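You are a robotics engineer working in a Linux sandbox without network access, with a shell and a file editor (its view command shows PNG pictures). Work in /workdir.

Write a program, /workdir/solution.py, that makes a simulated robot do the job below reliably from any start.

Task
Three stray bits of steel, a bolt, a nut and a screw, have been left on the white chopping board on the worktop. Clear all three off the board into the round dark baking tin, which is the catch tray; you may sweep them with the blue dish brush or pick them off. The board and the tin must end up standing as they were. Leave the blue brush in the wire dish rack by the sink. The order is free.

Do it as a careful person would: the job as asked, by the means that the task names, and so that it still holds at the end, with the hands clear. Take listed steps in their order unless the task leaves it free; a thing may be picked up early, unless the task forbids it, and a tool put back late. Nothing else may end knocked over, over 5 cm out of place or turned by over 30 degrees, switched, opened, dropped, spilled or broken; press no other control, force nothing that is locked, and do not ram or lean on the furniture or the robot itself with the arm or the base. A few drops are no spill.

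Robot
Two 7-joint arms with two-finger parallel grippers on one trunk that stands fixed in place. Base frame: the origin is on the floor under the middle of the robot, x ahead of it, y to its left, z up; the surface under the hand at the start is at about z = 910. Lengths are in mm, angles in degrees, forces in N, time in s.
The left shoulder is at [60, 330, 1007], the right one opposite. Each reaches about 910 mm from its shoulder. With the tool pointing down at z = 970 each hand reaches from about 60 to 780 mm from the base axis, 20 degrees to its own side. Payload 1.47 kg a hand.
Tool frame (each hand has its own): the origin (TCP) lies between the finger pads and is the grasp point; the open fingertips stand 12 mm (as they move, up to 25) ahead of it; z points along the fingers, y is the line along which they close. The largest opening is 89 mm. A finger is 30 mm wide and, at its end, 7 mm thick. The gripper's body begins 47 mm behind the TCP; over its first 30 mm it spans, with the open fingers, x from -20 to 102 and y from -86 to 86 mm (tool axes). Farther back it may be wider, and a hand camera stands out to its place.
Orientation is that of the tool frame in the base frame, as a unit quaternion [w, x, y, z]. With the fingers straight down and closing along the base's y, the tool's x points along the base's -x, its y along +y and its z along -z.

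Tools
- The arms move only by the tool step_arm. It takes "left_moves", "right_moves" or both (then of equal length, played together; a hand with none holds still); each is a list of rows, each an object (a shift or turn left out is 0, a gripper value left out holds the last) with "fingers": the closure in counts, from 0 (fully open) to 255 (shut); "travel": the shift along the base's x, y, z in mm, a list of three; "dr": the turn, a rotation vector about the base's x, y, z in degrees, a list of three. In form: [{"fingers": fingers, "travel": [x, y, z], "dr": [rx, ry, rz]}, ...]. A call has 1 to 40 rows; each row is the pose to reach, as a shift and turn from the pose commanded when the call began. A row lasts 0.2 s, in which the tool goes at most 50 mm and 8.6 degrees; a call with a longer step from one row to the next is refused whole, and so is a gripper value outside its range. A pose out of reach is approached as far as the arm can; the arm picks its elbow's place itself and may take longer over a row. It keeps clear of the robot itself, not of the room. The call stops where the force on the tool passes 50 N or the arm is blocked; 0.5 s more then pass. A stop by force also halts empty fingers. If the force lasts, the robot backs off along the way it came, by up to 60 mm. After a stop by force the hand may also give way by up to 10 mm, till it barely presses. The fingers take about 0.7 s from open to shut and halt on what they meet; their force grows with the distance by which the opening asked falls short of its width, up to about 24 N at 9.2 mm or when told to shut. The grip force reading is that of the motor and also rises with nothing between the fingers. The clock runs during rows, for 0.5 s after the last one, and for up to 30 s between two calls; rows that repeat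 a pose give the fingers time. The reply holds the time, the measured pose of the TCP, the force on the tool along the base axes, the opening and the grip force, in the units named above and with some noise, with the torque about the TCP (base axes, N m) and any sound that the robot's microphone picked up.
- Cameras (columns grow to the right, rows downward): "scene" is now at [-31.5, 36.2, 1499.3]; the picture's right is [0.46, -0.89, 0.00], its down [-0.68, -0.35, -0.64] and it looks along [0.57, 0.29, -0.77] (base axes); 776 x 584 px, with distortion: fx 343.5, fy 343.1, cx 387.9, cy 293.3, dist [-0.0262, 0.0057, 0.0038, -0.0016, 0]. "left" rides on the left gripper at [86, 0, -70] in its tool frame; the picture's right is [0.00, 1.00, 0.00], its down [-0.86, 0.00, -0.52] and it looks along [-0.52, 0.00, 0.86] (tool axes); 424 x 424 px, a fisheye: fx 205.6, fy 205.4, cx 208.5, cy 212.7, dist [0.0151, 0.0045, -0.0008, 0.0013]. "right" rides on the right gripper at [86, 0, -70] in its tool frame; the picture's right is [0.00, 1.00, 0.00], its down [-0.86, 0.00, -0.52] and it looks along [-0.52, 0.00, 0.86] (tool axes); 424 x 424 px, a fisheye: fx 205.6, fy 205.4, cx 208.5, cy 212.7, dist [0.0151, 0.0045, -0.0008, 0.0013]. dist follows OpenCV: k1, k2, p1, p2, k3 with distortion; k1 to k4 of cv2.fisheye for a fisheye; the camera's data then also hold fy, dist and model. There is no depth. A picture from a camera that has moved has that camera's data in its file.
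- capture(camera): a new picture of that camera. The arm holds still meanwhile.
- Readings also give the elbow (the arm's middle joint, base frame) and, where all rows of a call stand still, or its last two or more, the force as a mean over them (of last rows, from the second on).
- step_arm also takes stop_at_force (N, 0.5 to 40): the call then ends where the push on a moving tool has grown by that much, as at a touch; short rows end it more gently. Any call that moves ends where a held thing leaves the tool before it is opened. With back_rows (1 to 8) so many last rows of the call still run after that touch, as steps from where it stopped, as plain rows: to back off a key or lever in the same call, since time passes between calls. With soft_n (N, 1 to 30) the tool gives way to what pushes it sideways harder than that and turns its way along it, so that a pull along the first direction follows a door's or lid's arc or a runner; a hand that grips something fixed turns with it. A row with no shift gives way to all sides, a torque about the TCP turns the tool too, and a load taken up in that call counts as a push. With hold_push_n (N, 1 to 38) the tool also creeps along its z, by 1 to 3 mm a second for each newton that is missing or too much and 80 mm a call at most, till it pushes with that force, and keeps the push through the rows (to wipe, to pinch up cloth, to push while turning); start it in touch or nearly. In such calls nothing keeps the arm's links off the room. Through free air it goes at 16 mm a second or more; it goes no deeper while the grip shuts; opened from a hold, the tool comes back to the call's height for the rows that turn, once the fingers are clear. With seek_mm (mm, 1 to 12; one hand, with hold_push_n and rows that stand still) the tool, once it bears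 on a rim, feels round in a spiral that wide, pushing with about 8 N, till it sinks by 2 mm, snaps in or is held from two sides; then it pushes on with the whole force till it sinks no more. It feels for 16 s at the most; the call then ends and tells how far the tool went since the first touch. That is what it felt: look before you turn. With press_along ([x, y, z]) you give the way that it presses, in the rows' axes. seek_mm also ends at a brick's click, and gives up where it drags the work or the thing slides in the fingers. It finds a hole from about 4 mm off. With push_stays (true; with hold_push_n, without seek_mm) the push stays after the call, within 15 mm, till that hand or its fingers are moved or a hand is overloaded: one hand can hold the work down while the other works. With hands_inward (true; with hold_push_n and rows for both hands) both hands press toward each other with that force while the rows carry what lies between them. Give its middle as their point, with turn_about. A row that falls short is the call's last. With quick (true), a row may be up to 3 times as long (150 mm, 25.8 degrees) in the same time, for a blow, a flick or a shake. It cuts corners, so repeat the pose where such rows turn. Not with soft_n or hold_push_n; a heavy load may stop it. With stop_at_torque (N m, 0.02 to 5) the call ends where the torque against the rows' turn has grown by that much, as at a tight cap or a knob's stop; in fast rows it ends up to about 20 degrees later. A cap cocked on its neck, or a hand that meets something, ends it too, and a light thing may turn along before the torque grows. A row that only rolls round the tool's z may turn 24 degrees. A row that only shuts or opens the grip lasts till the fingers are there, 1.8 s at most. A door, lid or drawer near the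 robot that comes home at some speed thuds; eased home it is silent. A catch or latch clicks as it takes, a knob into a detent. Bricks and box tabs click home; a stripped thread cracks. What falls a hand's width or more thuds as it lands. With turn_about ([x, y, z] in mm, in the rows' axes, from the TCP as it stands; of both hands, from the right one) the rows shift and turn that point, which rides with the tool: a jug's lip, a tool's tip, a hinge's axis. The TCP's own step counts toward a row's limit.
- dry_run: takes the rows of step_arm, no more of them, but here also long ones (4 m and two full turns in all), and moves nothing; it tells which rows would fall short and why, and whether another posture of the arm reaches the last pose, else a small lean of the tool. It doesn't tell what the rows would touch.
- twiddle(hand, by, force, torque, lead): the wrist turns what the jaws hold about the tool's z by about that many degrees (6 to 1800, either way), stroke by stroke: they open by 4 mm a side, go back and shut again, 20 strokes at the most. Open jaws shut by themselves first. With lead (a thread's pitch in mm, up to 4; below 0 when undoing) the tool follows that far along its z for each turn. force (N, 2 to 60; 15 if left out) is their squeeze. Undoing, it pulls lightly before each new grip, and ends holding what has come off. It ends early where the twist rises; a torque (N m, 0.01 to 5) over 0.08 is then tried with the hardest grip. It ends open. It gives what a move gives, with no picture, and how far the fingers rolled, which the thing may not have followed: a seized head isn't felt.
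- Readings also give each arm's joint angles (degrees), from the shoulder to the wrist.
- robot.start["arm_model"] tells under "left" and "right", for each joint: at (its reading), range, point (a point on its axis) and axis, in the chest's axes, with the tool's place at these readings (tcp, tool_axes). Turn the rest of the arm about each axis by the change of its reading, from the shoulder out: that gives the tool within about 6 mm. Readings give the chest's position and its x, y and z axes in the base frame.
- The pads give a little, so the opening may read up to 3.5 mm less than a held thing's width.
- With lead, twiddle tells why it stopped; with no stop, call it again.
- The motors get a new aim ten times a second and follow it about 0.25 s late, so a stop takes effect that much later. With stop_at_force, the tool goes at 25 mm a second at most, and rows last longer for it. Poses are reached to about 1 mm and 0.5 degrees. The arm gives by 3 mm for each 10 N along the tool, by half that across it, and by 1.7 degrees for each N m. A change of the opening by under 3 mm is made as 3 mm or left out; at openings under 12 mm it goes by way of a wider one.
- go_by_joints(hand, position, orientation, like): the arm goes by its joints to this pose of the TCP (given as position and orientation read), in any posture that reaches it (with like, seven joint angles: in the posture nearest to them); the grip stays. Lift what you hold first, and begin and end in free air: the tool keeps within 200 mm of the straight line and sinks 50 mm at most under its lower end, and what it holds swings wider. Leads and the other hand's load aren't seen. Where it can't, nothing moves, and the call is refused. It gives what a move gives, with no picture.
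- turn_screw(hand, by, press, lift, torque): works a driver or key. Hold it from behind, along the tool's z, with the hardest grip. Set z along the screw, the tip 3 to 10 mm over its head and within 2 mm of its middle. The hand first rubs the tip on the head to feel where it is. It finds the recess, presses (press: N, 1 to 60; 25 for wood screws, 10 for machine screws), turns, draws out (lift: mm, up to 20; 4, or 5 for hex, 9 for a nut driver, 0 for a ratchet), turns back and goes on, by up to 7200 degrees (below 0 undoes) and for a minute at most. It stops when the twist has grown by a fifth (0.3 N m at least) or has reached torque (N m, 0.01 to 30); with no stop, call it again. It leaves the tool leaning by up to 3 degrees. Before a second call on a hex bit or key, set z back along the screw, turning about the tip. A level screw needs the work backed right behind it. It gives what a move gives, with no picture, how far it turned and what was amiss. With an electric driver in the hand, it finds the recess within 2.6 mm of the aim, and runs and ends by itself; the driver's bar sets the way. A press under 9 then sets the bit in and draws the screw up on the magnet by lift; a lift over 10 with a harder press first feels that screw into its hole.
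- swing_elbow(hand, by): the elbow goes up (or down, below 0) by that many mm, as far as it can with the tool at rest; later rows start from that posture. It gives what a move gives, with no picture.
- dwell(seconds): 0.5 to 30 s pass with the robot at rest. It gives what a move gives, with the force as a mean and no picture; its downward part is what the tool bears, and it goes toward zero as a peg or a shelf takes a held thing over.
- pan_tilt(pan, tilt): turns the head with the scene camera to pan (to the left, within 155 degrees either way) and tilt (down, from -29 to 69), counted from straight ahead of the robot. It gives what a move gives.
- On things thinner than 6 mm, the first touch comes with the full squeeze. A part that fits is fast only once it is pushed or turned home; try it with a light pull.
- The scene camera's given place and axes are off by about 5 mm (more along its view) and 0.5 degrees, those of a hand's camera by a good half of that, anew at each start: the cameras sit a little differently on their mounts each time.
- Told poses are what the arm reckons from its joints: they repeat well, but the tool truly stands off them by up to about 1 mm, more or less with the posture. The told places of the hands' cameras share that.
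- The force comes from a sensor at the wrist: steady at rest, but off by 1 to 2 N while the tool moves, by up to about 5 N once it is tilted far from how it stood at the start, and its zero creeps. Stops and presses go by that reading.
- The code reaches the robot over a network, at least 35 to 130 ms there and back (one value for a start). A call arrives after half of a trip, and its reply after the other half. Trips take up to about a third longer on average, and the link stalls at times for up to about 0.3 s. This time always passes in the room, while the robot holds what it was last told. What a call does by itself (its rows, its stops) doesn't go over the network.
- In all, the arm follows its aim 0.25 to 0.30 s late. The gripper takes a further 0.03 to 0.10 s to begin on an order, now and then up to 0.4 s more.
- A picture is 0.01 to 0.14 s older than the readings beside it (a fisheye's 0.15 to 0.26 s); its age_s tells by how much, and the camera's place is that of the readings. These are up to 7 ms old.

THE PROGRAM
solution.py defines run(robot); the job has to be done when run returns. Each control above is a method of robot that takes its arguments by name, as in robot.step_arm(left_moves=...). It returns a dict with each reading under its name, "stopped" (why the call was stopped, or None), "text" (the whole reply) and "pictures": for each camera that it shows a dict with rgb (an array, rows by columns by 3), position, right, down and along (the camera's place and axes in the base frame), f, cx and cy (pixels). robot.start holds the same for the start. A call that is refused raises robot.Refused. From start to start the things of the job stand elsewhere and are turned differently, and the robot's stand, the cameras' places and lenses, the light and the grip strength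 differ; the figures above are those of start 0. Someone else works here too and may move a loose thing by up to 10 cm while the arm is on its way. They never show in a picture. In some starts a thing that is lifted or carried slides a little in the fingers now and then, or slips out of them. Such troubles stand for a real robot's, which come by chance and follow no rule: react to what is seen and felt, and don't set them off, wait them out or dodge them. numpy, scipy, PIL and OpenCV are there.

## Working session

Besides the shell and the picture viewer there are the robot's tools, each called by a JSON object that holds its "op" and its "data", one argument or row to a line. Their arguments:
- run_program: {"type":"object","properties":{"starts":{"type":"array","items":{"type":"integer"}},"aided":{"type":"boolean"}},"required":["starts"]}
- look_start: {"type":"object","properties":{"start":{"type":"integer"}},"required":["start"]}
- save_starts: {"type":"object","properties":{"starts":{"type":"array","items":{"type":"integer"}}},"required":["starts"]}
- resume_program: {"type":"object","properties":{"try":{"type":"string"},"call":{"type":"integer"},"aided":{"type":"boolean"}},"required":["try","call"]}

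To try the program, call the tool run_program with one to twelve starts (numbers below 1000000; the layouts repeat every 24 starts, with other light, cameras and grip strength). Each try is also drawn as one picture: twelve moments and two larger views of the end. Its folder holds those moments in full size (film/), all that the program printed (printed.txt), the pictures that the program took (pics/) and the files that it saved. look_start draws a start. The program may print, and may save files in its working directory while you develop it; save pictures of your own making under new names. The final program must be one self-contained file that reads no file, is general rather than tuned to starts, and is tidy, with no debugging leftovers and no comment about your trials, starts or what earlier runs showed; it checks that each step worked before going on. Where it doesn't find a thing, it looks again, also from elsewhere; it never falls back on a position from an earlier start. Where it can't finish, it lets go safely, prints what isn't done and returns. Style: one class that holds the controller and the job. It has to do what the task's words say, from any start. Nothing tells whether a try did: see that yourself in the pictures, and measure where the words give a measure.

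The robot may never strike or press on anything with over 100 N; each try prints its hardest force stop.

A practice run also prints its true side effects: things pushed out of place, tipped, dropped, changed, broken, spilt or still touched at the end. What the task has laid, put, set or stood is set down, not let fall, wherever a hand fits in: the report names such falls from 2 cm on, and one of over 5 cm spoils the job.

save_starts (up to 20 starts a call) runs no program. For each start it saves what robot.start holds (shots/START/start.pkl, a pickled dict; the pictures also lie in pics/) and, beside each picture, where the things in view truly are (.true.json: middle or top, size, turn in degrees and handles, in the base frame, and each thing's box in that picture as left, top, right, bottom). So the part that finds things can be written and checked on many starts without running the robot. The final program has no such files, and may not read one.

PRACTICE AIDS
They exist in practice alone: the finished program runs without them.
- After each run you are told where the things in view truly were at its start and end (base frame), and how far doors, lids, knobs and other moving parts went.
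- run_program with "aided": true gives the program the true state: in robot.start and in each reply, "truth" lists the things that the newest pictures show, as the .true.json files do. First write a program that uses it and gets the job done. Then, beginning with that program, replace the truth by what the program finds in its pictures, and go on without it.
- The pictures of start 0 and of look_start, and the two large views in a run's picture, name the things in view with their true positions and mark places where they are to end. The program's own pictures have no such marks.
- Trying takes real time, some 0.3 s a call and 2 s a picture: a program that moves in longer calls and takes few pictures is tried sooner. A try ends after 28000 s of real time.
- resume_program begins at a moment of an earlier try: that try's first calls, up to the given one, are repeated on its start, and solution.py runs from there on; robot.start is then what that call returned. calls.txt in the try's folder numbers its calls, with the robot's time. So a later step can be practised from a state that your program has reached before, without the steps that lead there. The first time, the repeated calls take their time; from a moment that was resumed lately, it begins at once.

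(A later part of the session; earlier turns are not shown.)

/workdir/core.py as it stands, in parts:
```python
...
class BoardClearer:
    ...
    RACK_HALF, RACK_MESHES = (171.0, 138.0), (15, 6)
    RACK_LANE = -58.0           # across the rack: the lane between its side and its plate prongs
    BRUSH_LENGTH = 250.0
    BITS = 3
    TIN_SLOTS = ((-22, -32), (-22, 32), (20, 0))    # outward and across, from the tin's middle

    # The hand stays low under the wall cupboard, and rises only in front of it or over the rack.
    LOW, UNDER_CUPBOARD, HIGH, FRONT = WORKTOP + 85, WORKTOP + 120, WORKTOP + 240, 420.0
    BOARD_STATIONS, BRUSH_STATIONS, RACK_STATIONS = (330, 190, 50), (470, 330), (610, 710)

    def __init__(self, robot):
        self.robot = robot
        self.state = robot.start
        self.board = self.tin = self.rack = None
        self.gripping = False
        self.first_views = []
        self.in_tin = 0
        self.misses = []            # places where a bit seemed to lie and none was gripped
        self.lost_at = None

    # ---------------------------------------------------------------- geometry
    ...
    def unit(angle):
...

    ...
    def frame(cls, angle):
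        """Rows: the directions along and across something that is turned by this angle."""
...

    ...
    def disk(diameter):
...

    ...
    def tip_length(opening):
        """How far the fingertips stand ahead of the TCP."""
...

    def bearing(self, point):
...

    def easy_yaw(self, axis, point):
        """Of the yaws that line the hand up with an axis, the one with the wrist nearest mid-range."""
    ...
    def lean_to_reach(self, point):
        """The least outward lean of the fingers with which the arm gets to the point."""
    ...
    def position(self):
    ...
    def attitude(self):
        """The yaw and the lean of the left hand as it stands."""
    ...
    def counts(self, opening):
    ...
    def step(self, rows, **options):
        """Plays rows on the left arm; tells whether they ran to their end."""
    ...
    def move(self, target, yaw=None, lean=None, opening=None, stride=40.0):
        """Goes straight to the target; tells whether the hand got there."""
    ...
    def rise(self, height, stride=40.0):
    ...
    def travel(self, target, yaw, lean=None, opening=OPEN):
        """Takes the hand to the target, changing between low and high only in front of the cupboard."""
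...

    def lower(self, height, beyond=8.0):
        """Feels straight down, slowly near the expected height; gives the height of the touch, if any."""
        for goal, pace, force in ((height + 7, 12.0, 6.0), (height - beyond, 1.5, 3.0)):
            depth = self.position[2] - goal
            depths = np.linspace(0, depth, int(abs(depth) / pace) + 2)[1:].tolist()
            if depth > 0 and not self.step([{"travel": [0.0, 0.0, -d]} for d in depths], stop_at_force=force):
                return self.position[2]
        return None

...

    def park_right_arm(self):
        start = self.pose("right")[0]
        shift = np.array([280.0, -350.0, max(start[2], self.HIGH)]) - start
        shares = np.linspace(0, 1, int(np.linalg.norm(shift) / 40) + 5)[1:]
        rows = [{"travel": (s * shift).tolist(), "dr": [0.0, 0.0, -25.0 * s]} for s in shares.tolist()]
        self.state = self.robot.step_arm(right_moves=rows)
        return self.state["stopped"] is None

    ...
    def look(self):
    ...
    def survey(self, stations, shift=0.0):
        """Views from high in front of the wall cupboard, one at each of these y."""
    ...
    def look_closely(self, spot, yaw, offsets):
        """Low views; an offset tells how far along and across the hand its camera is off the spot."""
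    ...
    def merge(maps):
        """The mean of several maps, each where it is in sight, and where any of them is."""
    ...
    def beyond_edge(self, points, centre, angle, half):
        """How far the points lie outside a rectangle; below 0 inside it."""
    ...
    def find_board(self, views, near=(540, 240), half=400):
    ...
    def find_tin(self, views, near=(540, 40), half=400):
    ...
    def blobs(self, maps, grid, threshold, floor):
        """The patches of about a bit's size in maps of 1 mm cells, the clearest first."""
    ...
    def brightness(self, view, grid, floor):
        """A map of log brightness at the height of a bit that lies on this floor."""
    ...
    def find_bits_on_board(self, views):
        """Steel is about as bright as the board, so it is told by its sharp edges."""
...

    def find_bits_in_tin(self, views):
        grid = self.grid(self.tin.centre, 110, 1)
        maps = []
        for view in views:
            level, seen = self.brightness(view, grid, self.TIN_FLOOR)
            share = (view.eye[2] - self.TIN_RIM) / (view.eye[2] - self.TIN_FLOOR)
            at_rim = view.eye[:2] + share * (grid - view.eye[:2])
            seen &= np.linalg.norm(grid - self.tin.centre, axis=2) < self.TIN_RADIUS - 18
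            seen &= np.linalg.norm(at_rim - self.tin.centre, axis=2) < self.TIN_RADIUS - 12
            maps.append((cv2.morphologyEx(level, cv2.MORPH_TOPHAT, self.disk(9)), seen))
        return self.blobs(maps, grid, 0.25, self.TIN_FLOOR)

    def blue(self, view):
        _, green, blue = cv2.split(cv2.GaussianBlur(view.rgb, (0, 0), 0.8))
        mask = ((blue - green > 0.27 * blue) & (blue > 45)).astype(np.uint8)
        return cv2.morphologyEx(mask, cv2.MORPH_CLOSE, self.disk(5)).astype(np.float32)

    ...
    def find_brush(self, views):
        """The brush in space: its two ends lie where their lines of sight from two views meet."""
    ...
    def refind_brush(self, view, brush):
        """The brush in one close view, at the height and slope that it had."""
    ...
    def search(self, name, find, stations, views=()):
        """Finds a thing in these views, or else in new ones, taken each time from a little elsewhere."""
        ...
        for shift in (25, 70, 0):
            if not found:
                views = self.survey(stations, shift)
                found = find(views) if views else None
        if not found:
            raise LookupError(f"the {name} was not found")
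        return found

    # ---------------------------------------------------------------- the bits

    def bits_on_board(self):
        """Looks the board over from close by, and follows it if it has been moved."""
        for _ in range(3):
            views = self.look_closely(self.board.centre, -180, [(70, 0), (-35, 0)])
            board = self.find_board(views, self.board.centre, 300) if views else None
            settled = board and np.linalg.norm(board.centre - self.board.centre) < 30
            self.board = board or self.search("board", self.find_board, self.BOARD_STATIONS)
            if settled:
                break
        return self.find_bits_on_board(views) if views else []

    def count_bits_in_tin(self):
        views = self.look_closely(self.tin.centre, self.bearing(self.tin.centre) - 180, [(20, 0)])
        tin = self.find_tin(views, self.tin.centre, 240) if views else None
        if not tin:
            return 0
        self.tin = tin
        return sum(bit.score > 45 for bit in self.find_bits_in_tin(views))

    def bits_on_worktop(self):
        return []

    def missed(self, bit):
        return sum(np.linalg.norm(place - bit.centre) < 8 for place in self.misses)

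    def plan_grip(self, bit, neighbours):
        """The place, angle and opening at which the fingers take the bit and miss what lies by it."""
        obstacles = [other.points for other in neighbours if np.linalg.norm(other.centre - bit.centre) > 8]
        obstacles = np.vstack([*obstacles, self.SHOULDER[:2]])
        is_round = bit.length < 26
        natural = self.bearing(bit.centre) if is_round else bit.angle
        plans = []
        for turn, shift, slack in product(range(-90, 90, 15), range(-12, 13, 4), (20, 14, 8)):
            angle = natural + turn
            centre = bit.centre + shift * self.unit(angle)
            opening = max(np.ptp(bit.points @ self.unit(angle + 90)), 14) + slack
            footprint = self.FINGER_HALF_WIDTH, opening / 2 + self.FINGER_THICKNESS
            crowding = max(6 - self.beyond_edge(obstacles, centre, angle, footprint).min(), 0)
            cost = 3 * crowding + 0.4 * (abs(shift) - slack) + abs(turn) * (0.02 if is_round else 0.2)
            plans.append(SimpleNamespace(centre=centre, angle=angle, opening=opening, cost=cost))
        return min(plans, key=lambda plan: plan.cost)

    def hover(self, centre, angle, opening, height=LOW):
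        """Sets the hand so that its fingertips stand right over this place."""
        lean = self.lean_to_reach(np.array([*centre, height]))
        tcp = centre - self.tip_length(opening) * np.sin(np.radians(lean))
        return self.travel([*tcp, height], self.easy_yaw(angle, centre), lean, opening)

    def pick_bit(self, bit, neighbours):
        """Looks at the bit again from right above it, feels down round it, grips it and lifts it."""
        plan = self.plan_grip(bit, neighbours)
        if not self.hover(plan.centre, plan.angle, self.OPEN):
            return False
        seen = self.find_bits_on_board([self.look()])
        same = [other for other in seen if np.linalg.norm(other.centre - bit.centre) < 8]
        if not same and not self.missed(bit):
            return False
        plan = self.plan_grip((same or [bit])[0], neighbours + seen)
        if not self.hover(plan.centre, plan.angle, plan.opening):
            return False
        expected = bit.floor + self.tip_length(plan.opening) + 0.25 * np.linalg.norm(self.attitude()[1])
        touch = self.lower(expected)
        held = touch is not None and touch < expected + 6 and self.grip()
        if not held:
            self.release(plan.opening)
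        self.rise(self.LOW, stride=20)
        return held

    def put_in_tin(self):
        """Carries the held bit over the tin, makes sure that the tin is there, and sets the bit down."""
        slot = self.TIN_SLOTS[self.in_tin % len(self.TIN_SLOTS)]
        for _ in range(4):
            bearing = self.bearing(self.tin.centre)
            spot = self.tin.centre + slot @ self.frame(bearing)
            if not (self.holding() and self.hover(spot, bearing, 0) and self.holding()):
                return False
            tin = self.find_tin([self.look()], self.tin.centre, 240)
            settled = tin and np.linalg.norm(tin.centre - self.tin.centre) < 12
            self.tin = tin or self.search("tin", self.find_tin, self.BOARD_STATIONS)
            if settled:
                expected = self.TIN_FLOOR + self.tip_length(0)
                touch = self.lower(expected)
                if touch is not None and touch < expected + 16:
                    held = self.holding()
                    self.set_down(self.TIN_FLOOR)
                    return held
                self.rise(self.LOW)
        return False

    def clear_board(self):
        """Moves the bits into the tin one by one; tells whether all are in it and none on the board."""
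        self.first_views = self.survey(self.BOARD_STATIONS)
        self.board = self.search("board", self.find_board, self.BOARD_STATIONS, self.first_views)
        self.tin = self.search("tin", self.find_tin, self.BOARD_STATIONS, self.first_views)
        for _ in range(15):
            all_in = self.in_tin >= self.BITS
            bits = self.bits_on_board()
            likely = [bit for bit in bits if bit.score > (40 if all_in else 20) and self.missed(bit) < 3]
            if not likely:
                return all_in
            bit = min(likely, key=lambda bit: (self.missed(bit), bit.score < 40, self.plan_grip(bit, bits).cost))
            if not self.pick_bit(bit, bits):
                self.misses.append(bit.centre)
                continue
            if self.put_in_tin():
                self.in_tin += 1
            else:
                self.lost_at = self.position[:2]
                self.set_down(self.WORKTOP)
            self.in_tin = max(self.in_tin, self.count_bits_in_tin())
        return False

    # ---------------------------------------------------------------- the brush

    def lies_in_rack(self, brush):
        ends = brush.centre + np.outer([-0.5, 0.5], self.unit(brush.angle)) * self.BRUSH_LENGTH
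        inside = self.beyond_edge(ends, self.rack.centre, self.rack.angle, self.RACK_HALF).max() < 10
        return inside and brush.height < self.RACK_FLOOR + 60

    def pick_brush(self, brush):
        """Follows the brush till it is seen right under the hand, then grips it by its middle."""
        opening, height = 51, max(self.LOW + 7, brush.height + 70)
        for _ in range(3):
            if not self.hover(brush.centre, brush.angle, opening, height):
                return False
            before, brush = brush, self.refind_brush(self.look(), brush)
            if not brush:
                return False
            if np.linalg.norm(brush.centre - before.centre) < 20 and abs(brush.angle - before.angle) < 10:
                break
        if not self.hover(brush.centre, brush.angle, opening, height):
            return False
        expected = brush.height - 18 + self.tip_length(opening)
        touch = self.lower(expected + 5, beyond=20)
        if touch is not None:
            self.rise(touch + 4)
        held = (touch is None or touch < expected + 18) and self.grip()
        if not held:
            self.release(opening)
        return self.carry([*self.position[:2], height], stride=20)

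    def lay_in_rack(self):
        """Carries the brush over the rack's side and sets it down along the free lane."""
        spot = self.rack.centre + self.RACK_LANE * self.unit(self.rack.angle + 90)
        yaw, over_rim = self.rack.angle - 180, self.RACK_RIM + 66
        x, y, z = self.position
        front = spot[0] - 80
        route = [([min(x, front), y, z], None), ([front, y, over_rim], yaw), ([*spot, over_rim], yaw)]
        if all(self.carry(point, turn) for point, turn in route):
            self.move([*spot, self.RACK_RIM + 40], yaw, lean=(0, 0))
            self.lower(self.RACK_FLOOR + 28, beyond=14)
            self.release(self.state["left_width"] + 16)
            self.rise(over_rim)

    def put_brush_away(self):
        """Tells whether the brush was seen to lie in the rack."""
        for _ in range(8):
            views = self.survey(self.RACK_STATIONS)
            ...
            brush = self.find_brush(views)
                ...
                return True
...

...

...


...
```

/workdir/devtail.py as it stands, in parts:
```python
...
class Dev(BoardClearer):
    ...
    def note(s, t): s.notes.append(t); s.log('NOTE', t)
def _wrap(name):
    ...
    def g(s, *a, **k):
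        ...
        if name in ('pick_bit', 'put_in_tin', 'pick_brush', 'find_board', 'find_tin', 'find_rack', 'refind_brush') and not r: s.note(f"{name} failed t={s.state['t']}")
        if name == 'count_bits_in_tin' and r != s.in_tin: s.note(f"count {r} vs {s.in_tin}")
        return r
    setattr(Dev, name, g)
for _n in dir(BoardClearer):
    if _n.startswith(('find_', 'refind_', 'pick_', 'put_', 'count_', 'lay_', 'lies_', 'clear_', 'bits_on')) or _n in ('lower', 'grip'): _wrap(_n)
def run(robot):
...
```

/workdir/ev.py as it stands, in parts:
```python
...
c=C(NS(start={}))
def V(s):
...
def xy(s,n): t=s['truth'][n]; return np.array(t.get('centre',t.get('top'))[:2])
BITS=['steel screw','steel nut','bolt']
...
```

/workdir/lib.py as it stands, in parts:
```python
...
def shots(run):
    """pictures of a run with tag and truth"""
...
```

View /workdir/viz/d1.png

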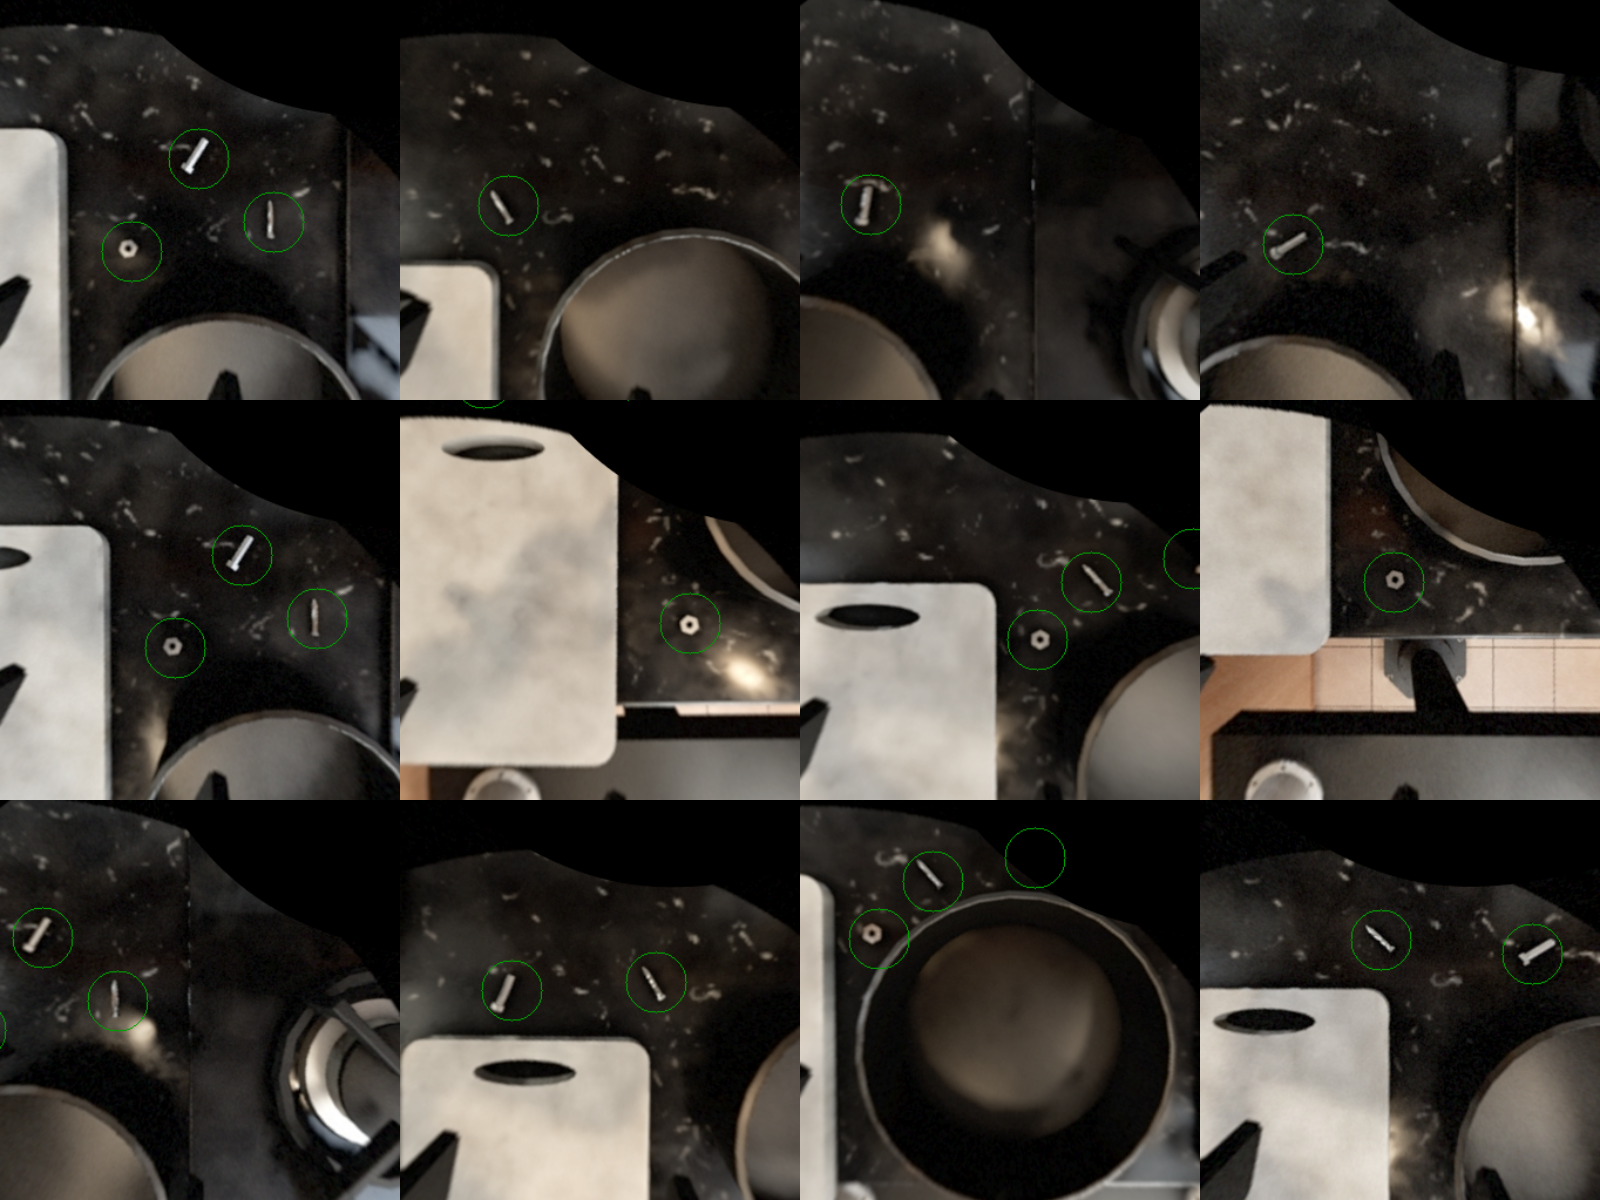

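```bash
cd /workdir && python - <<'E'
s=open('core.py').read()
a=s.index('    def find_bits_in_tin'); b=s.index('    def blue(')
s=s[:a]+'''    def gleam(self, view, grid, floor):
        """Brings out small bright things that lie on a dark floor."""
        level, seen = self.brightness(view, grid, floor)
        return cv2.morphologyEx(level, cv2.MORPH_TOPHAT, self.disk(9)), seen

    def off_tin_middle(self, view, grid):
        """How far from the tin's axis each cell lies, and its line of sight at the rim's height."""
        share = (view.eye[2] - self.TIN_RIM) / (view.eye[2] - self.TIN_FLOOR)
        at_rim = view.eye[:2] + share * (grid - view.eye[:2])
        return np.linalg.norm([grid, at_rim] - self.tin.centre, axis=-1)

    def find_bits_in_tin(self, views):
        grid, maps = self.grid(self.tin.centre, 110, 1), []
        for view in views:
            gleam, seen = self.gleam(view, grid, self.TIN_FLOOR)
            on_floor, at_rim = self.off_tin_middle(view, grid)
            maps.append((gleam, seen & (on_floor < self.TIN_RADIUS - 18) & (at_rim < self.TIN_RADIUS - 12)))
        return self.blobs(maps, grid, 0.25, self.TIN_FLOOR)

    def find_bits_on_worktop(self, views):
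        """The worktop has bright flecks of its own: what the first views already show is left out."""
        grid = self.grid(np.mean([view.eye[:2] for view in views], axis=0), 170, 1)
        off_board = self.beyond_edge(grid, self.board.centre, self.board.angle, self.BOARD_HALF) > 5
        before = self.merge([self.gleam(view, grid, self.WORKTOP - 3) for view in self.first_views])[0]
        maps = []
        for view in views:
            gleam, seen = self.gleam(view, grid, self.WORKTOP)
            clear_of_tin = self.off_tin_middle(view, grid) > [[[self.TIN_RADIUS - 12]], [[self.TIN_RADIUS + 8]]]
            maps.append((gleam, seen & off_board & clear_of_tin.all(axis=0)))
        bits = self.blobs(maps, grid, 0.3, self.WORKTOP)
        before = cv2.dilate(before, self.disk(7))
        for bit in bits:
            bit.old = before[tuple((bit.points - grid[0, 0]).round().astype(int).T)].sum()
        return bits

'''+s[b:]
open('core.py','w').write(s)
E
cat > ev2.py <<'E'
from ev import *
for r in (25,29,32,35):
  sh=shots(f'runs/007_start{r}'); vs=[V(s) for s in sh]
  c.first_views=vs[:3]; c.board=c.find_board(vs[3:5],xy(sh[5],'chopping board'),300); c.tin=c.find_tin(vs[:3])
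  for k in range(3):
    for views in (vs[-9+3*k:][:2],[vs[-7+3*k]]):
      out=[]
      for b in c.find_bits_on_worktop(views)[:7]:
        n=min(BITS,key=lambda n:np.linalg.norm(xy(sh[-1],n)-b.centre)); d=np.linalg.norm(xy(sh[-1],n)-b.centre)
        out.append(f"{n[-4:].upper()+'(%.0f)'%d if d<14 else '-'} {b.length:.0f}x{b.width:.0f} s{b.score:.0f} o{getattr(b,'old',0):.0f}")
      print(r,len(views),' | '.join(out))
E
python ev2.py
```

```text
25 2 BOLT(13) 46x30 s370 o88 |  NUT(2) 16x15 s218 o13 | CREW(2) 32x6 s168 o6 | - 22x9 s65 o26 | - 22x19 s65 o32 | - 18x7 s54 o15 | - 16x6 s52 o19
25 1 BOLT(13) 40x32 s328 o69 |  NUT(5) 16x15 s159 o14 | - 22x11 s89 o32 | - 23x9 s60 o10 | - 19x8 s54 o12 | - 15x7 s51 o23 | - 24x12 s45 o11
25 2 BOLT(10) 43x35 s366 o81 |  NUT(3) 16x15 s216 o14 | CREW(2) 31x5 s140 o5 | - 22x9 s63 o21 | - 20x11 s53 o25 | - 15x6 s47 o18 | - 19x7 s46 o20
25 1 BOLT(13) 46x30 s380 o75 |  NUT(3) 16x15 s222 o13 | CREW(2) 31x5 s140 o5 | - 22x9 s63 o21 | - 20x10 s61 o24 | - 15x6 s43 o17 | - 20x12 s38 o18
25 2 BOLT(8) 37x36 s320 o79 | CREW(2) 32x6 s148 o5 |  NUT(2) 15x12 s125 o7 | - 36x7 s65 o9 | - 22x12 s58 o20 | - 15x6 s51 o15 | - 18x8 s44 o15
25 1 BOLT(5) 33x20 s237 o55 | CREW(3) 32x6 s165 o6 | - 34x6 s68 o7 | - 15x6 s55 o15 | - 20x11 s46 o18 | - 13x9 s40 o7 | - 18x5 s39 o10
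29 2 CREW(5) 33x8 s199 o5 | - 38x9 s115 o19 | - 25x12 s70 o43 | - 23x10 s68 o24 | - 18x7 s46 o17 | BOLT(7) 26x7 s41 o5 | - 13x6 s37 o21
29 1 CREW(6) 34x7 s148 o4 | - 21x10 s72 o25 | - 23x6 s62 o8 | - 14x7 s46 o19 | - 24x11 s46 o33 | - 20x8 s40 o19 | BOLT(6) 12x6 s39 o1
29 2  NUT(2) 17x16 s236 o24 | - 60x25 s144 o78 | - 51x10 s144 o73 | - 56x4 s73 o4 | - 29x4 s54 o11 | - 14x6 s36 o18 | - 12x5 s27 o16
29 1  NUT(6) 16x16 s236 o18 | - 20x10 s63 o22 | CREW(6) 12x5 s44 o2 | - 12x6 s40 o16 | - 11x6 s30 o15 | - 12x4 s18 o3 | - 10x5 s17 o5
29 2 BOLT(5) 33x12 s237 o17 | CREW(2) 32x7 s222 o5 | - 25x13 s85 o48 | - 22x10 s73 o27 | - 24x8 s55 o65 | - 12x6 s46 o23 | - 11x7 s41 o17
29 1 BOLT(6) 35x11 s224 o20 | CREW(3) 33x5 s131 o4 | - 24x12 s80 o48 | - 19x7 s60 o20 | - 22x7 s44 o10 | - 11x6 s39 o14 | - 11x6 s35 o22
32 2 BOLT(3) 40x24 s296 o59 | - 22x11 s75 o53 | CREW(8) 11x7 s68 o2 | - 15x6 s44 o29 | - 19x8 s40 o46 | - 13x6 s36 o28 | - 13x9 s35 o27
32 1 BOLT(1) 42x21 s280 o52 | - 22x11 s79 o54 | - 27x5 s75 o5 | - 22x9 s49 o27 | - 15x6 s47 o17 | CREW(13) 11x7 s42 o4 | - 12x9 s36 o26
32 2 BOLT(8) 43x36 s284 o80 |  NUT(3) 27x17 s248 o16 | CREW(4) 34x10 s238 o6 | - 26x13 s81 o59 | - 23x9 s61 o62 | - 14x7 s43 o26 | - 11x6 s38 o27
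32 1 BOLT(4) 41x25 s283 o54 |  NUT(8) 26x16 s163 o17 | CREW(2) 33x6 s152 o4 | - 22x11 s80 o54 | - 23x10 s71 o65 | - 25x12 s66 o52 | - 14x7 s44 o30
32 2  NUT(7) 24x15 s234 o25 | CREW(5) 33x6 s172 o3 | - 26x13 s83 o60 | - 12x6 s35 o42 | - 15x7 s27 o28 | - 9x5 s21 o14 | - 10x7 s19 o12
32 1 BOLT(9) 49x37 s328 o81 |  NUT(6) 27x16 s264 o17 | CREW(1) 34x7 s214 o4 | - 26x13 s85 o61 | - 23x9 s67 o63 | - 19x7 s54 o33 | - 11x6 s38 o29
35 2 BOLT(0) 31x9 s151 o11 | - 22x11 s87 o24 | - 26x8 s84 o55 | - 25x12 s57 o57 | - 22x9 s56 o49 | - 22x8 s54 o6 | - 15x6 s53 o20
35 1 BOLT(2) 34x10 s172 o13 | - 38x9 s101 o64 | - 38x3 s79 o12 | - 22x11 s79 o24 | - 23x10 s61 o57 | - 22x8 s56 o7 | - 16x7 s56 o18
35 2  NUT(2) 19x15 s240 o14 | - 22x14 s89 o91 | - 20x9 s77 o42 | - 18x6 s63 o64 | - 17x5 s40 o35 | - 13x5 s31 o26 | - 13x8 s30 o32
35 1  NUT(2) 16x16 s260 o11 | - 73x2 s109 o15 | - 25x6 s108 o10 | - 16x7 s54 o39 | - 15x6 s36 o48 | - 11x4 s18 o10
35 2 BOLT(6) 33x12 s306 o14 | CREW(2) 32x8 s222 o18 | - 26x13 s92 o83 | - 22x9 s60 o55 | - 11x6 s37 o15 | - 19x13 s34 o41 | - 10x6 s34 o21
35 1 - 23x12 s97 o36 | CREW(1) 32x6 s71 o11 | - 19x7 s55 o31 | - 20x8 s49 o17 | - 22x8 s45 o12 | - 13x6 s39 o10 | - 12x6 s38 o3
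```

```bash
cd /workdir && python - <<'E'
s=open('core.py').read()
a=s.index('    def find_bits_on_worktop'); b=s.index('    def blue(')
s=s[:a]+'''    def find_bits_on_worktop(self, views):
        """The worktop has bright flecks of its own: what the first views already show is left out."""
        grid = self.grid(np.mean([view.eye[:2] for view in views], axis=0), 170, 1)
        off_board = self.beyond_edge(grid, self.board.centre, self.board.angle, self.BOARD_HALF) > 5
        flecks = self.merge([self.gleam(view, grid, self.WORKTOP - 3) for view in self.first_views])[0]
        flecks = 1.5 * cv2.dilate(flecks, self.disk(7))
        maps = []
        for view in views:
            gleam, seen = self.gleam(view, grid, self.WORKTOP)
            on_floor, at_rim = self.off_tin_middle(view, grid)
            seen &= off_board & (on_floor > self.TIN_RADIUS - 12) & (at_rim > self.TIN_RADIUS + 8)
            maps.append((gleam - flecks, seen))
        return [bit for bit in self.blobs(maps, grid, 0.25, self.WORKTOP) if bit.width > 3.5]

'''+s[b:]
open('core.py','w').write(s)
E
python ev2.py | sed 's/ o0//g'
```

```text
25 2 BOLT(2) 33x11 s219 |  NUT(2) 16x15 s194 | CREW(2) 32x6 s159 | - 13x6 s33 | - 9x6 s25 | - 19x6 s25 | - 13x4 s22Traceback (most recent call last):
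  File "/workdir/ev2.py", line 8, in <module>
    for b in c.find_bits_on_worktop(views)[:7]:
             ~~~~~~~~~~~~~~~~~~~~~~^^^^^^^
  File "/workdir/core.py", line 419, in find_bits_on_worktop
    return [bit for bit in self.blobs(maps, grid, 0.25, self.WORKTOP) if bit.width > 3.5]
                           ~~~~~~~~~~^^^^^^^^^^^^^^^^^^^^^^^^^^^^^^^^
  File "/workdir/core.py", line 362, in blobs
    bit = self.as_thing(grid[box][patch], smooth[box][patch])
  File "/workdir/core.py", line 347, in as_thing
    axis = np.linalg.eigh(np.cov(points.T, aweights=weights))[1][:, 1]
                          ~~~~~~^^^^^^^^^^^^^^^^^^^^^^^^^^^^
    raise ValueError(
        "aweights cannot be negative")
ValueError: aweights cannot be negative
```

```bash
cd /workdir && sed -i 's/maps.append((gleam - flecks, seen))/maps.append((np.maximum(gleam - flecks, 0), seen))/' core.py && python ev2.py | sed 's/ o0//g' | cut -c1-130
```

```text
25 2 BOLT(3) 32x21 s241 |  NUT(2) 16x15 s197 | CREW(2) 32x6 s160 | - 13x6 s34 | - 19x6 s27 | - 9x6 s26 | - 14x4 s23
25 1 BOLT(6) 33x21 s215 |  NUT(5) 16x15 s137 | - 22x8 s43 | - 19x7 s37 | - 11x5 s27 | - 10x5 s22 | - 12x8 s22
25 2 BOLT(2) 32x19 s245 |  NUT(3) 15x15 s193 | CREW(2) 31x5 s131 | - 20x7 s33 | - 10x5 s21 | - 8x6 s20 | - 8x6 s20
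25 1 BOLT(1) 32x10 s243 |  NUT(3) 16x15 s202 | CREW(2) 31x5 s133 | - 20x7 s32 | - 9x6 s26 | - 10x5 s21 | - 10x5 s20
25 2 BOLT(4) 33x17 s206 | CREW(2) 32x6 s140 |  NUT(2) 15x12 s113 | - 33x6 s49 | - 14x6 s41 | - 14x5 s28 | - 18x4 s24
25 1 BOLT(5) 33x16 s161 | CREW(3) 32x6 s155 | - 34x6 s57 | - 30x6 s38 | - 14x5 s32 | - 12x4 s32 | - 10x8 s27
29 2 CREW(5) 32x8 s191 | - 24x7 s73 | BOLT(7) 24x7 s34 | - 21x9 s31 | - 11x7 s15
29 1 CREW(6) 33x7 s140 | - 21x6 s48 | BOLT(6) 12x6 s37 | - 11x6 s26 | - 8x5 s21 | - 12x6 s16
29 2  NUT(3) 17x16 s200 | - 57x5 s80 | - 35x8 s54 | - 43x4 s48 | - 24x5 s36
29 1 - 67x8 s297 |  NUT(6) 16x15 s207 | - 36x5 s55 | CREW(6) 12x5 s41 | - 22x4 s36 | - 18x8 s27
29 2 CREW(2) 32x7 s214 | BOLT(5) 34x11 s213 | - 21x9 s31 | - 9x5 s17
29 1 BOLT(6) 33x9 s187 | CREW(3) 33x5 s126 | - 14x6 s25 | - 21x6 s25 | - 9x4 s18 | - 12x8 s14
32 2 BOLT(3) 37x17 s214 | CREW(8) 11x7 s65 | CREW(10) 14x7 s29
32 1 BOLT(3) 39x16 s202 | - 28x5 s68 | CREW(12) 10x7 s35 | - 13x5 s19
32 2 CREW(4) 34x10 s230 |  NUT(2) 21x16 s228 | BOLT(6) 27x10 s146
32 1 BOLT(4) 36x14 s205 | CREW(2) 32x6 s144 |  NUT(6) 16x15 s142
32 2  NUT(4) 19x16 s199 | CREW(5) 33x6 s168
32 1  NUT(3) 16x16 s242 | CREW(1) 34x7 s208 | BOLT(5) 29x9 s187
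35 2 BOLT(0) 31x8 s134 | - 20x9 s52 | - 22x7 s45 | - 19x7 s38 | - 12x5 s27 | - 18x5 s25 | - 14x5 s25
35 1 BOLT(2) 33x9 s152 | - 21x7 s46 | CREW(9) 14x6 s34 | - 19x6 s32 | - 14x5 s29 | - 12x6 s27 | - 19x4 s27
35 2  NUT(2) 18x15 s221 | - 41x4 s32
35 1  NUT(2) 16x16 s241 | - 24x5 s94
35 2 BOLT(6) 33x11 s282 | CREW(2) 32x8 s200 | - 11x5 s30 | - 11x4 s16
35 1 CREW(1) 32x5 s53 | - 11x5 s33 | - 12x6 s28 | - 11x5 s23 | - 12x5 s16 | - 11x4 s15 | - 12x4 s15
```

```bash
cd /workdir && python - <<'E'
s=open('core.py').read()
a=s.index('    def lower(self'); b=s.index('    def park_right_arm')
s=s[:a]+'''    def hover(self, centre, angle, opening, height=LOW):
        """Lines the hand up with an axis, its fingertips right over this place."""
        lean = self.lean_to_reach(np.array([*centre, height]))
        tcp = centre - self.tip_length(opening) * np.sin(np.radians(lean))
        return self.travel([*tcp, height], self.easy_yaw(angle, centre), lean, opening)

    def lower(self, height, beyond=8.0, force=3.0):
        """Feels straight down, slowly near the expected height; gives the height of the touch, if any."""
        for goal, pace, limit in ((height + 7, 12.0, 6.0), (height - beyond, 1.5, force)):
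            depth = self.position[2] - goal
            depths = np.linspace(0, depth, int(abs(depth) / pace) + 2)[1:].tolist()
            if depth > 0 and not self.step([{"travel": [0.0, 0.0, -d]} for d in depths], stop_at_force=limit):
                return self.position[2]
        return None

    def grip(self, ease):
        """Eases the fingertips up off what they touch, so that they drag nothing, and shuts them."""
        self.gripping = True
        self.picked_at = self.position, self.attitude()[0]
        self.step([{"travel": [0.0, 0.0, ease]}, {"travel": [0.0, 0.0, ease], "fingers": 255}])
        return self.holding()

    def let_go(self, height=LOW):
        """Opens just enough to leave what is held, and draws the hand straight up."""
        self.gripping = False
        self.step([{"fingers": self.counts(self.state["left_width"] + 13)}])
        self.rise(max(height, self.position[2]), stride=25)

    def holding(self):
        """Whether something is between the shut fingers; a slack grip is first given time to close."""
        if self.gripping and self.state["left_grip_force"] < 12:
            self.step([{"fingers": 255}] * 3)
        return self.gripping and self.state["left_width"] > 2

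    def carry(self, target, yaw=None, lean=None, stride=40.0):
        """Moves what the hand holds; tells whether it arrived, still held."""
        arrived = self.holding() and self.move(target, yaw, lean, stride=stride)
        return self.holding() and arrived

    def put_back(self):
        """Frees the hand; what it still holds is set down where it was taken."""
        if self.holding():
            place, yaw = self.picked_at
            self.travel([*place[:2], place[2] + 60], yaw)
            self.lower(place[2], beyond=30)
        self.let_go()

'''+s[b:]
a=s.index('    # ---------------------------------------------------------------- the bits')
s=s[:a]+'''    # ---------------------------------------------------------------- the bits

    def bits_on_board(self):
        """Looks the board over from close by, and follows it if it has been moved."""
        for _ in range(3):
            views = self.look_closely(self.board.centre, -180, [(70, 0), (-35, 0)])
            board = self.find_board(views, self.board.centre, 300) if len(views) == 2 else None
            settled = board and np.linalg.norm(board.centre - self.board.centre) < 30
            self.board = board or self.search("board", self.find_board, self.BOARD_STATIONS)
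            if settled:
                return self.find_bits_on_board(views)
        raise LookupError("the board could not be looked over")

    def bits_on_worktop(self):
        """Searches where a bit was last lost, then round the board, till one is plainly seen."""
        spots = self.board.centre + [(0, -150), (0, 150), (170, -30)] @ self.frame(self.board.angle)
        bits = []
        for spot in [*self.lost_at[-1:], *spots, self.tin.centre]:
            views = self.look_closely(spot, self.bearing(spot) - 180, [(50, -35), (0, 35)])
            bits += self.find_bits_on_worktop(views) if views else []
            if self.worth_trying(bits, 100):
                break
        return bits

    def look_into_tin(self):
        """Notes where bits lie in the tin; this also counts one that has slipped into it."""
        for offset in ((20, 0), (50, 30)):
            views = self.look_closely(self.tin.centre, self.bearing(self.tin.centre) - 180, [offset])
            tin = self.find_tin(views, self.tin.centre, 240) if views else None
            if tin:
                self.tin = tin
                self.taken_places = [bit.centre - tin.centre
                                     for bit in self.find_bits_in_tin(views) if bit.score > 40]
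                if len(self.taken_places) >= self.in_tin:
                    break
        self.in_tin = max(self.in_tin, len(self.taken_places))

    def missed(self, bit):
        return sum(np.linalg.norm(place - bit.centre) < 8 for place in self.misses)

    def worth_trying(self, bits, least_score):
        return [bit for bit in bits if bit.score > least_score and self.missed(bit) < 3]

    def obstacles(self, bit, neighbours):
        """Points near the bit that the fingers must not come down on."""
        points = [other.points for other in neighbours
                  if other.score > 0.3 * bit.score and np.linalg.norm(other.centre - bit.centre) > 8]
        near = self.grid(bit.centre, 70, 2).reshape(-1, 2)
        if bit.floor == self.WORKTOP:
            points.append(near[self.beyond_edge(near, self.board.centre, self.board.angle, self.BOARD_HALF) < 0])
        return np.vstack([*points, near[np.linalg.norm(near - self.tin.centre, axis=1) < self.TIN_RADIUS + 5]])

    def plan_grip(self, bit, neighbours):
        """The place, angle and opening at which the fingers take the bit and miss what lies by it."""
        obstacles, margin = self.obstacles(bit, neighbours), 6 + 2 * self.missed(bit)
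        is_round = bit.length < 26
        natural = self.bearing(bit.centre) if is_round else bit.angle
        plans = []
        for turn, shift, slack in product(range(-90, 90, 15), range(-15, 16, 3), (20, 14, 8)):
            angle = natural + turn
            centre = bit.centre + shift * self.unit(angle)
            opening = max(np.ptp(bit.points @ self.unit(angle + 90)), 14) + slack
            footprint = self.FINGER_HALF_WIDTH, opening / 2 + self.FINGER_THICKNESS
            clearance = self.beyond_edge(obstacles, centre, angle, footprint).min(initial=margin)
            cost = 0.4 * (abs(shift) - slack) + abs(turn) * (0.02 if is_round else 0.15) - 3 * clearance
            plans.append(SimpleNamespace(centre=centre, angle=angle, opening=opening, cost=cost))
        return min(plans, key=lambda plan: plan.cost)

    def next_bit(self):
        """The bit to take next and all that were seen with it, or None if there is none to take."""
        bits = self.bits_on_board()
        likely = self.worth_trying(bits, 40)
        if likely:
            return min(likely, key=lambda bit: self.plan_grip(bit, bits).cost + 20 * self.missed(bit)), bits
        if self.in_tin < self.BITS:
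            bits += self.bits_on_worktop()
            likely = [bit for bit in self.worth_trying(bits, 15) if bit.score > 50 or bit.floor > self.WORKTOP]
        return (max(likely, key=lambda bit: bit.score / (1 + self.missed(bit))), bits) if likely else None

    def pick_bit(self, bit, neighbours):
        """Looks at the bit again from right above it, feels down round it, grips it and lifts it."""
        plan = self.plan_grip(bit, neighbours)
        if not self.hover(plan.centre, plan.angle, self.OPEN):
            return False
        find = self.find_bits_on_worktop if bit.floor == self.WORKTOP else self.find_bits_on_board
        seen = find([self.look()])
        same = [other for other in seen if np.linalg.norm(other.centre - bit.centre) < 8]
        if not same and not self.missed(bit):
            return False
        plan = self.plan_grip((same or [bit])[0], neighbours + seen)
        if not self.hover(plan.centre, plan.angle, plan.opening):
            return False
        expected = bit.floor + self.tip_length(plan.opening) + 0.25 * np.linalg.norm(self.attitude()[1])
        touch = self.lower(expected)
        if touch is not None and touch < expected + 4 and self.grip(ease=1.2):
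            self.rise(self.LOW, stride=20)
            return True
        self.let_go()
        return False

    def free_slot(self):
        """A place on the tin's floor that is clear of the bits in it."""
        slots = np.roll(self.TIN_SLOTS, -self.in_tin, axis=0) @ self.frame(self.bearing(self.tin.centre))
        return self.tin.centre + max(slots, key=lambda slot: min(
            [40, *(np.linalg.norm(slot - place) for place in self.taken_places)]))

    def put_in_tin(self):
        """Carries the held bit over the tin, makes sure that the tin is there, and sets the bit down."""
        for _ in range(4):
            if not (self.holding() and self.hover(self.free_slot(), self.bearing(self.tin.centre), 0)):
                break
            tin = self.find_tin([self.look()], self.tin.centre, 240)
            settled = tin and np.linalg.norm(tin.centre - self.tin.centre) < 12
            self.tin = tin or self.search("tin", self.find_tin, self.BOARD_STATIONS)
            if settled:
                expected = self.TIN_FLOOR + self.tip_length(0)
                touch = self.lower(expected)
                if self.holding() and touch is not None and touch < expected + 18:
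                    self.let_go()
                    return True
                self.rise(self.LOW)
        self.lost_at.append(self.position[:2])
        self.put_back()
        return False

    def clear_board(self):
        """Moves the bits into the tin one by one; tells whether all are in it and none on the board."""
        self.first_views = self.survey(self.BOARD_STATIONS)
        self.board = self.search("board", self.find_board, self.BOARD_STATIONS, self.first_views)
        self.tin = self.search("tin", self.find_tin, self.BOARD_STATIONS, self.first_views)
        for _ in range(18):
            choice = self.next_bit()
            if not choice:
                return self.in_tin >= self.BITS
            if self.pick_bit(*choice):
                self.in_tin += self.put_in_tin()
                self.look_into_tin()
            else:
                self.misses.append(choice[0].centre)
        return False

    # ---------------------------------------------------------------- the brush

    def beyond_rack(self, points):
        return self.beyond_edge(points, self.rack.centre, self.rack.angle, self.RACK_HALF)

    def lies_in_rack(self, brush):
        ends = brush.centre + np.outer([-0.5, 0.5], self.unit(brush.angle)) * self.BRUSH_LENGTH
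        return self.beyond_rack(ends).max() < 12 and brush.height < self.RACK_FLOOR + 60

    def pick_brush(self, brush):
        """Follows the brush till it is seen right under the hand, then grips it by its middle."""
        opening, height = 51, self.OVER_RIM if self.beyond_rack(brush.centre) < 15 else self.LOW + 7
        for _ in range(3):
            if not self.hover(brush.centre, brush.angle, opening, height):
                return False
            before, brush = brush, self.refind_brush(self.look(), brush)
            if not brush:
                return False
            if np.linalg.norm(brush.centre - before.centre) < 20 and abs(brush.angle - before.angle) < 10:
                break
        if not self.hover(brush.centre, brush.angle, opening, height):
            return False
        expected = brush.height - 18 + self.tip_length(opening)
        touch = self.lower(expected + 5, beyond=20)
        if (touch is None or touch < expected + 18) and self.grip(ease=4.0):
            if self.carry([*self.position[:2], height], stride=20):
                return True
        self.let_go(height)
        return False

    def lay_in_rack(self):
        """Carries the brush over the rack's side and sets it down along the free lane."""
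        spot = self.rack.centre + self.RACK_LANE * self.unit(self.rack.angle + 90)
        yaw, front = self.rack.angle - 180, spot[0] - 80
        x, y, z = self.position
        route = [([min(x, front), y, z], None, None), ([front, y, self.OVER_RIM], yaw, None),
                 ([*spot, self.OVER_RIM], yaw, None), ([*spot, self.RACK_RIM + 20], yaw, (0, 0))]
        if all(self.carry(*leg) for leg in route):
            expected = self.RACK_FLOOR + 27
            touch = self.lower(expected, beyond=12, force=5.0)
            if touch is not None and touch < expected + 30:
                return self.let_go(self.OVER_RIM)
        if self.position[2] > self.LOW + 15 or self.beyond_rack(self.position[:2]) < 0:
            self.rise(self.OVER_RIM)
        self.put_back()

    def put_brush_away(self):
        """Tells whether the brush was seen to lie in the rack."""
        for _ in range(8):
            views = self.survey(self.RACK_STATIONS)
            self.rack = self.search("rack", self.find_rack, self.RACK_STATIONS, views)
            brush = self.find_brush(views)
            if brush and self.lies_in_rack(brush):
                return True
            views += self.survey(self.BRUSH_STATIONS)
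            brush = self.search("brush", self.find_brush, self.BRUSH_STATIONS[::-1] + self.RACK_STATIONS, views)
            if self.lies_in_rack(brush):
                return True
            if self.pick_brush(brush):
                self.lay_in_rack()
        return False

    # ---------------------------------------------------------------- the job

    def run(self):
        self.park_right_arm()
        for task, complaint in ((self.clear_board, "not all three bits are in the tin"),
                                (self.put_brush_away, "the brush is not in the rack")):
            try:
                done = task()
            except (LookupError, self.robot.Refused) as error:
                done, complaint = False, f"{complaint} ({error})"
            if self.gripping:
                self.put_back()
            if not done:
                print("Not done:", complaint)


def run(robot):
    BoardClearer(robot).run()
'''
s=s.replace('''        self.first_views = []
        self.in_tin = 0
        self.misses = []            # places where a bit seemed to lie and none was gripped
        self.lost_at = None
''','''        self.picked_at = None
        self.first_views = []
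        self.in_tin = 0
        self.taken_places = []      # of the bits seen in the tin, from its middle
        self.misses = []            # where a bit seemed to lie and none was gripped
        self.lost_at = []           # where a bit left the fingers
''')
s=s.replace("    BOARD_STATIONS, BRUSH","    OVER_RIM = RACK_RIM + 66\n    BOARD_STATIONS, BRUSH")
open('core.py','w').write(s)
d=open('devtail.py').read()
d=d.replace("        if name == 'count_bits_in_tin' and r != s.in_tin: s.note(f\"count {r} vs {s.in_tin}\")\n","        if name == 'look_into_tin' and len(s.taken_places) != s.in_tin: s.note(f\"count {len(s.taken_places)} vs {s.in_tin}\")\n        if name == 'put_back': s.note(f\"put_back t={s.state['t']}\")\n")
d=d.replace("'count_', ","'look_into', ")
open('devtail.py','w').write(d)
E
cat core.py devtail.py > solution.py && python -c "import solution"
```

```text
(no output)
```

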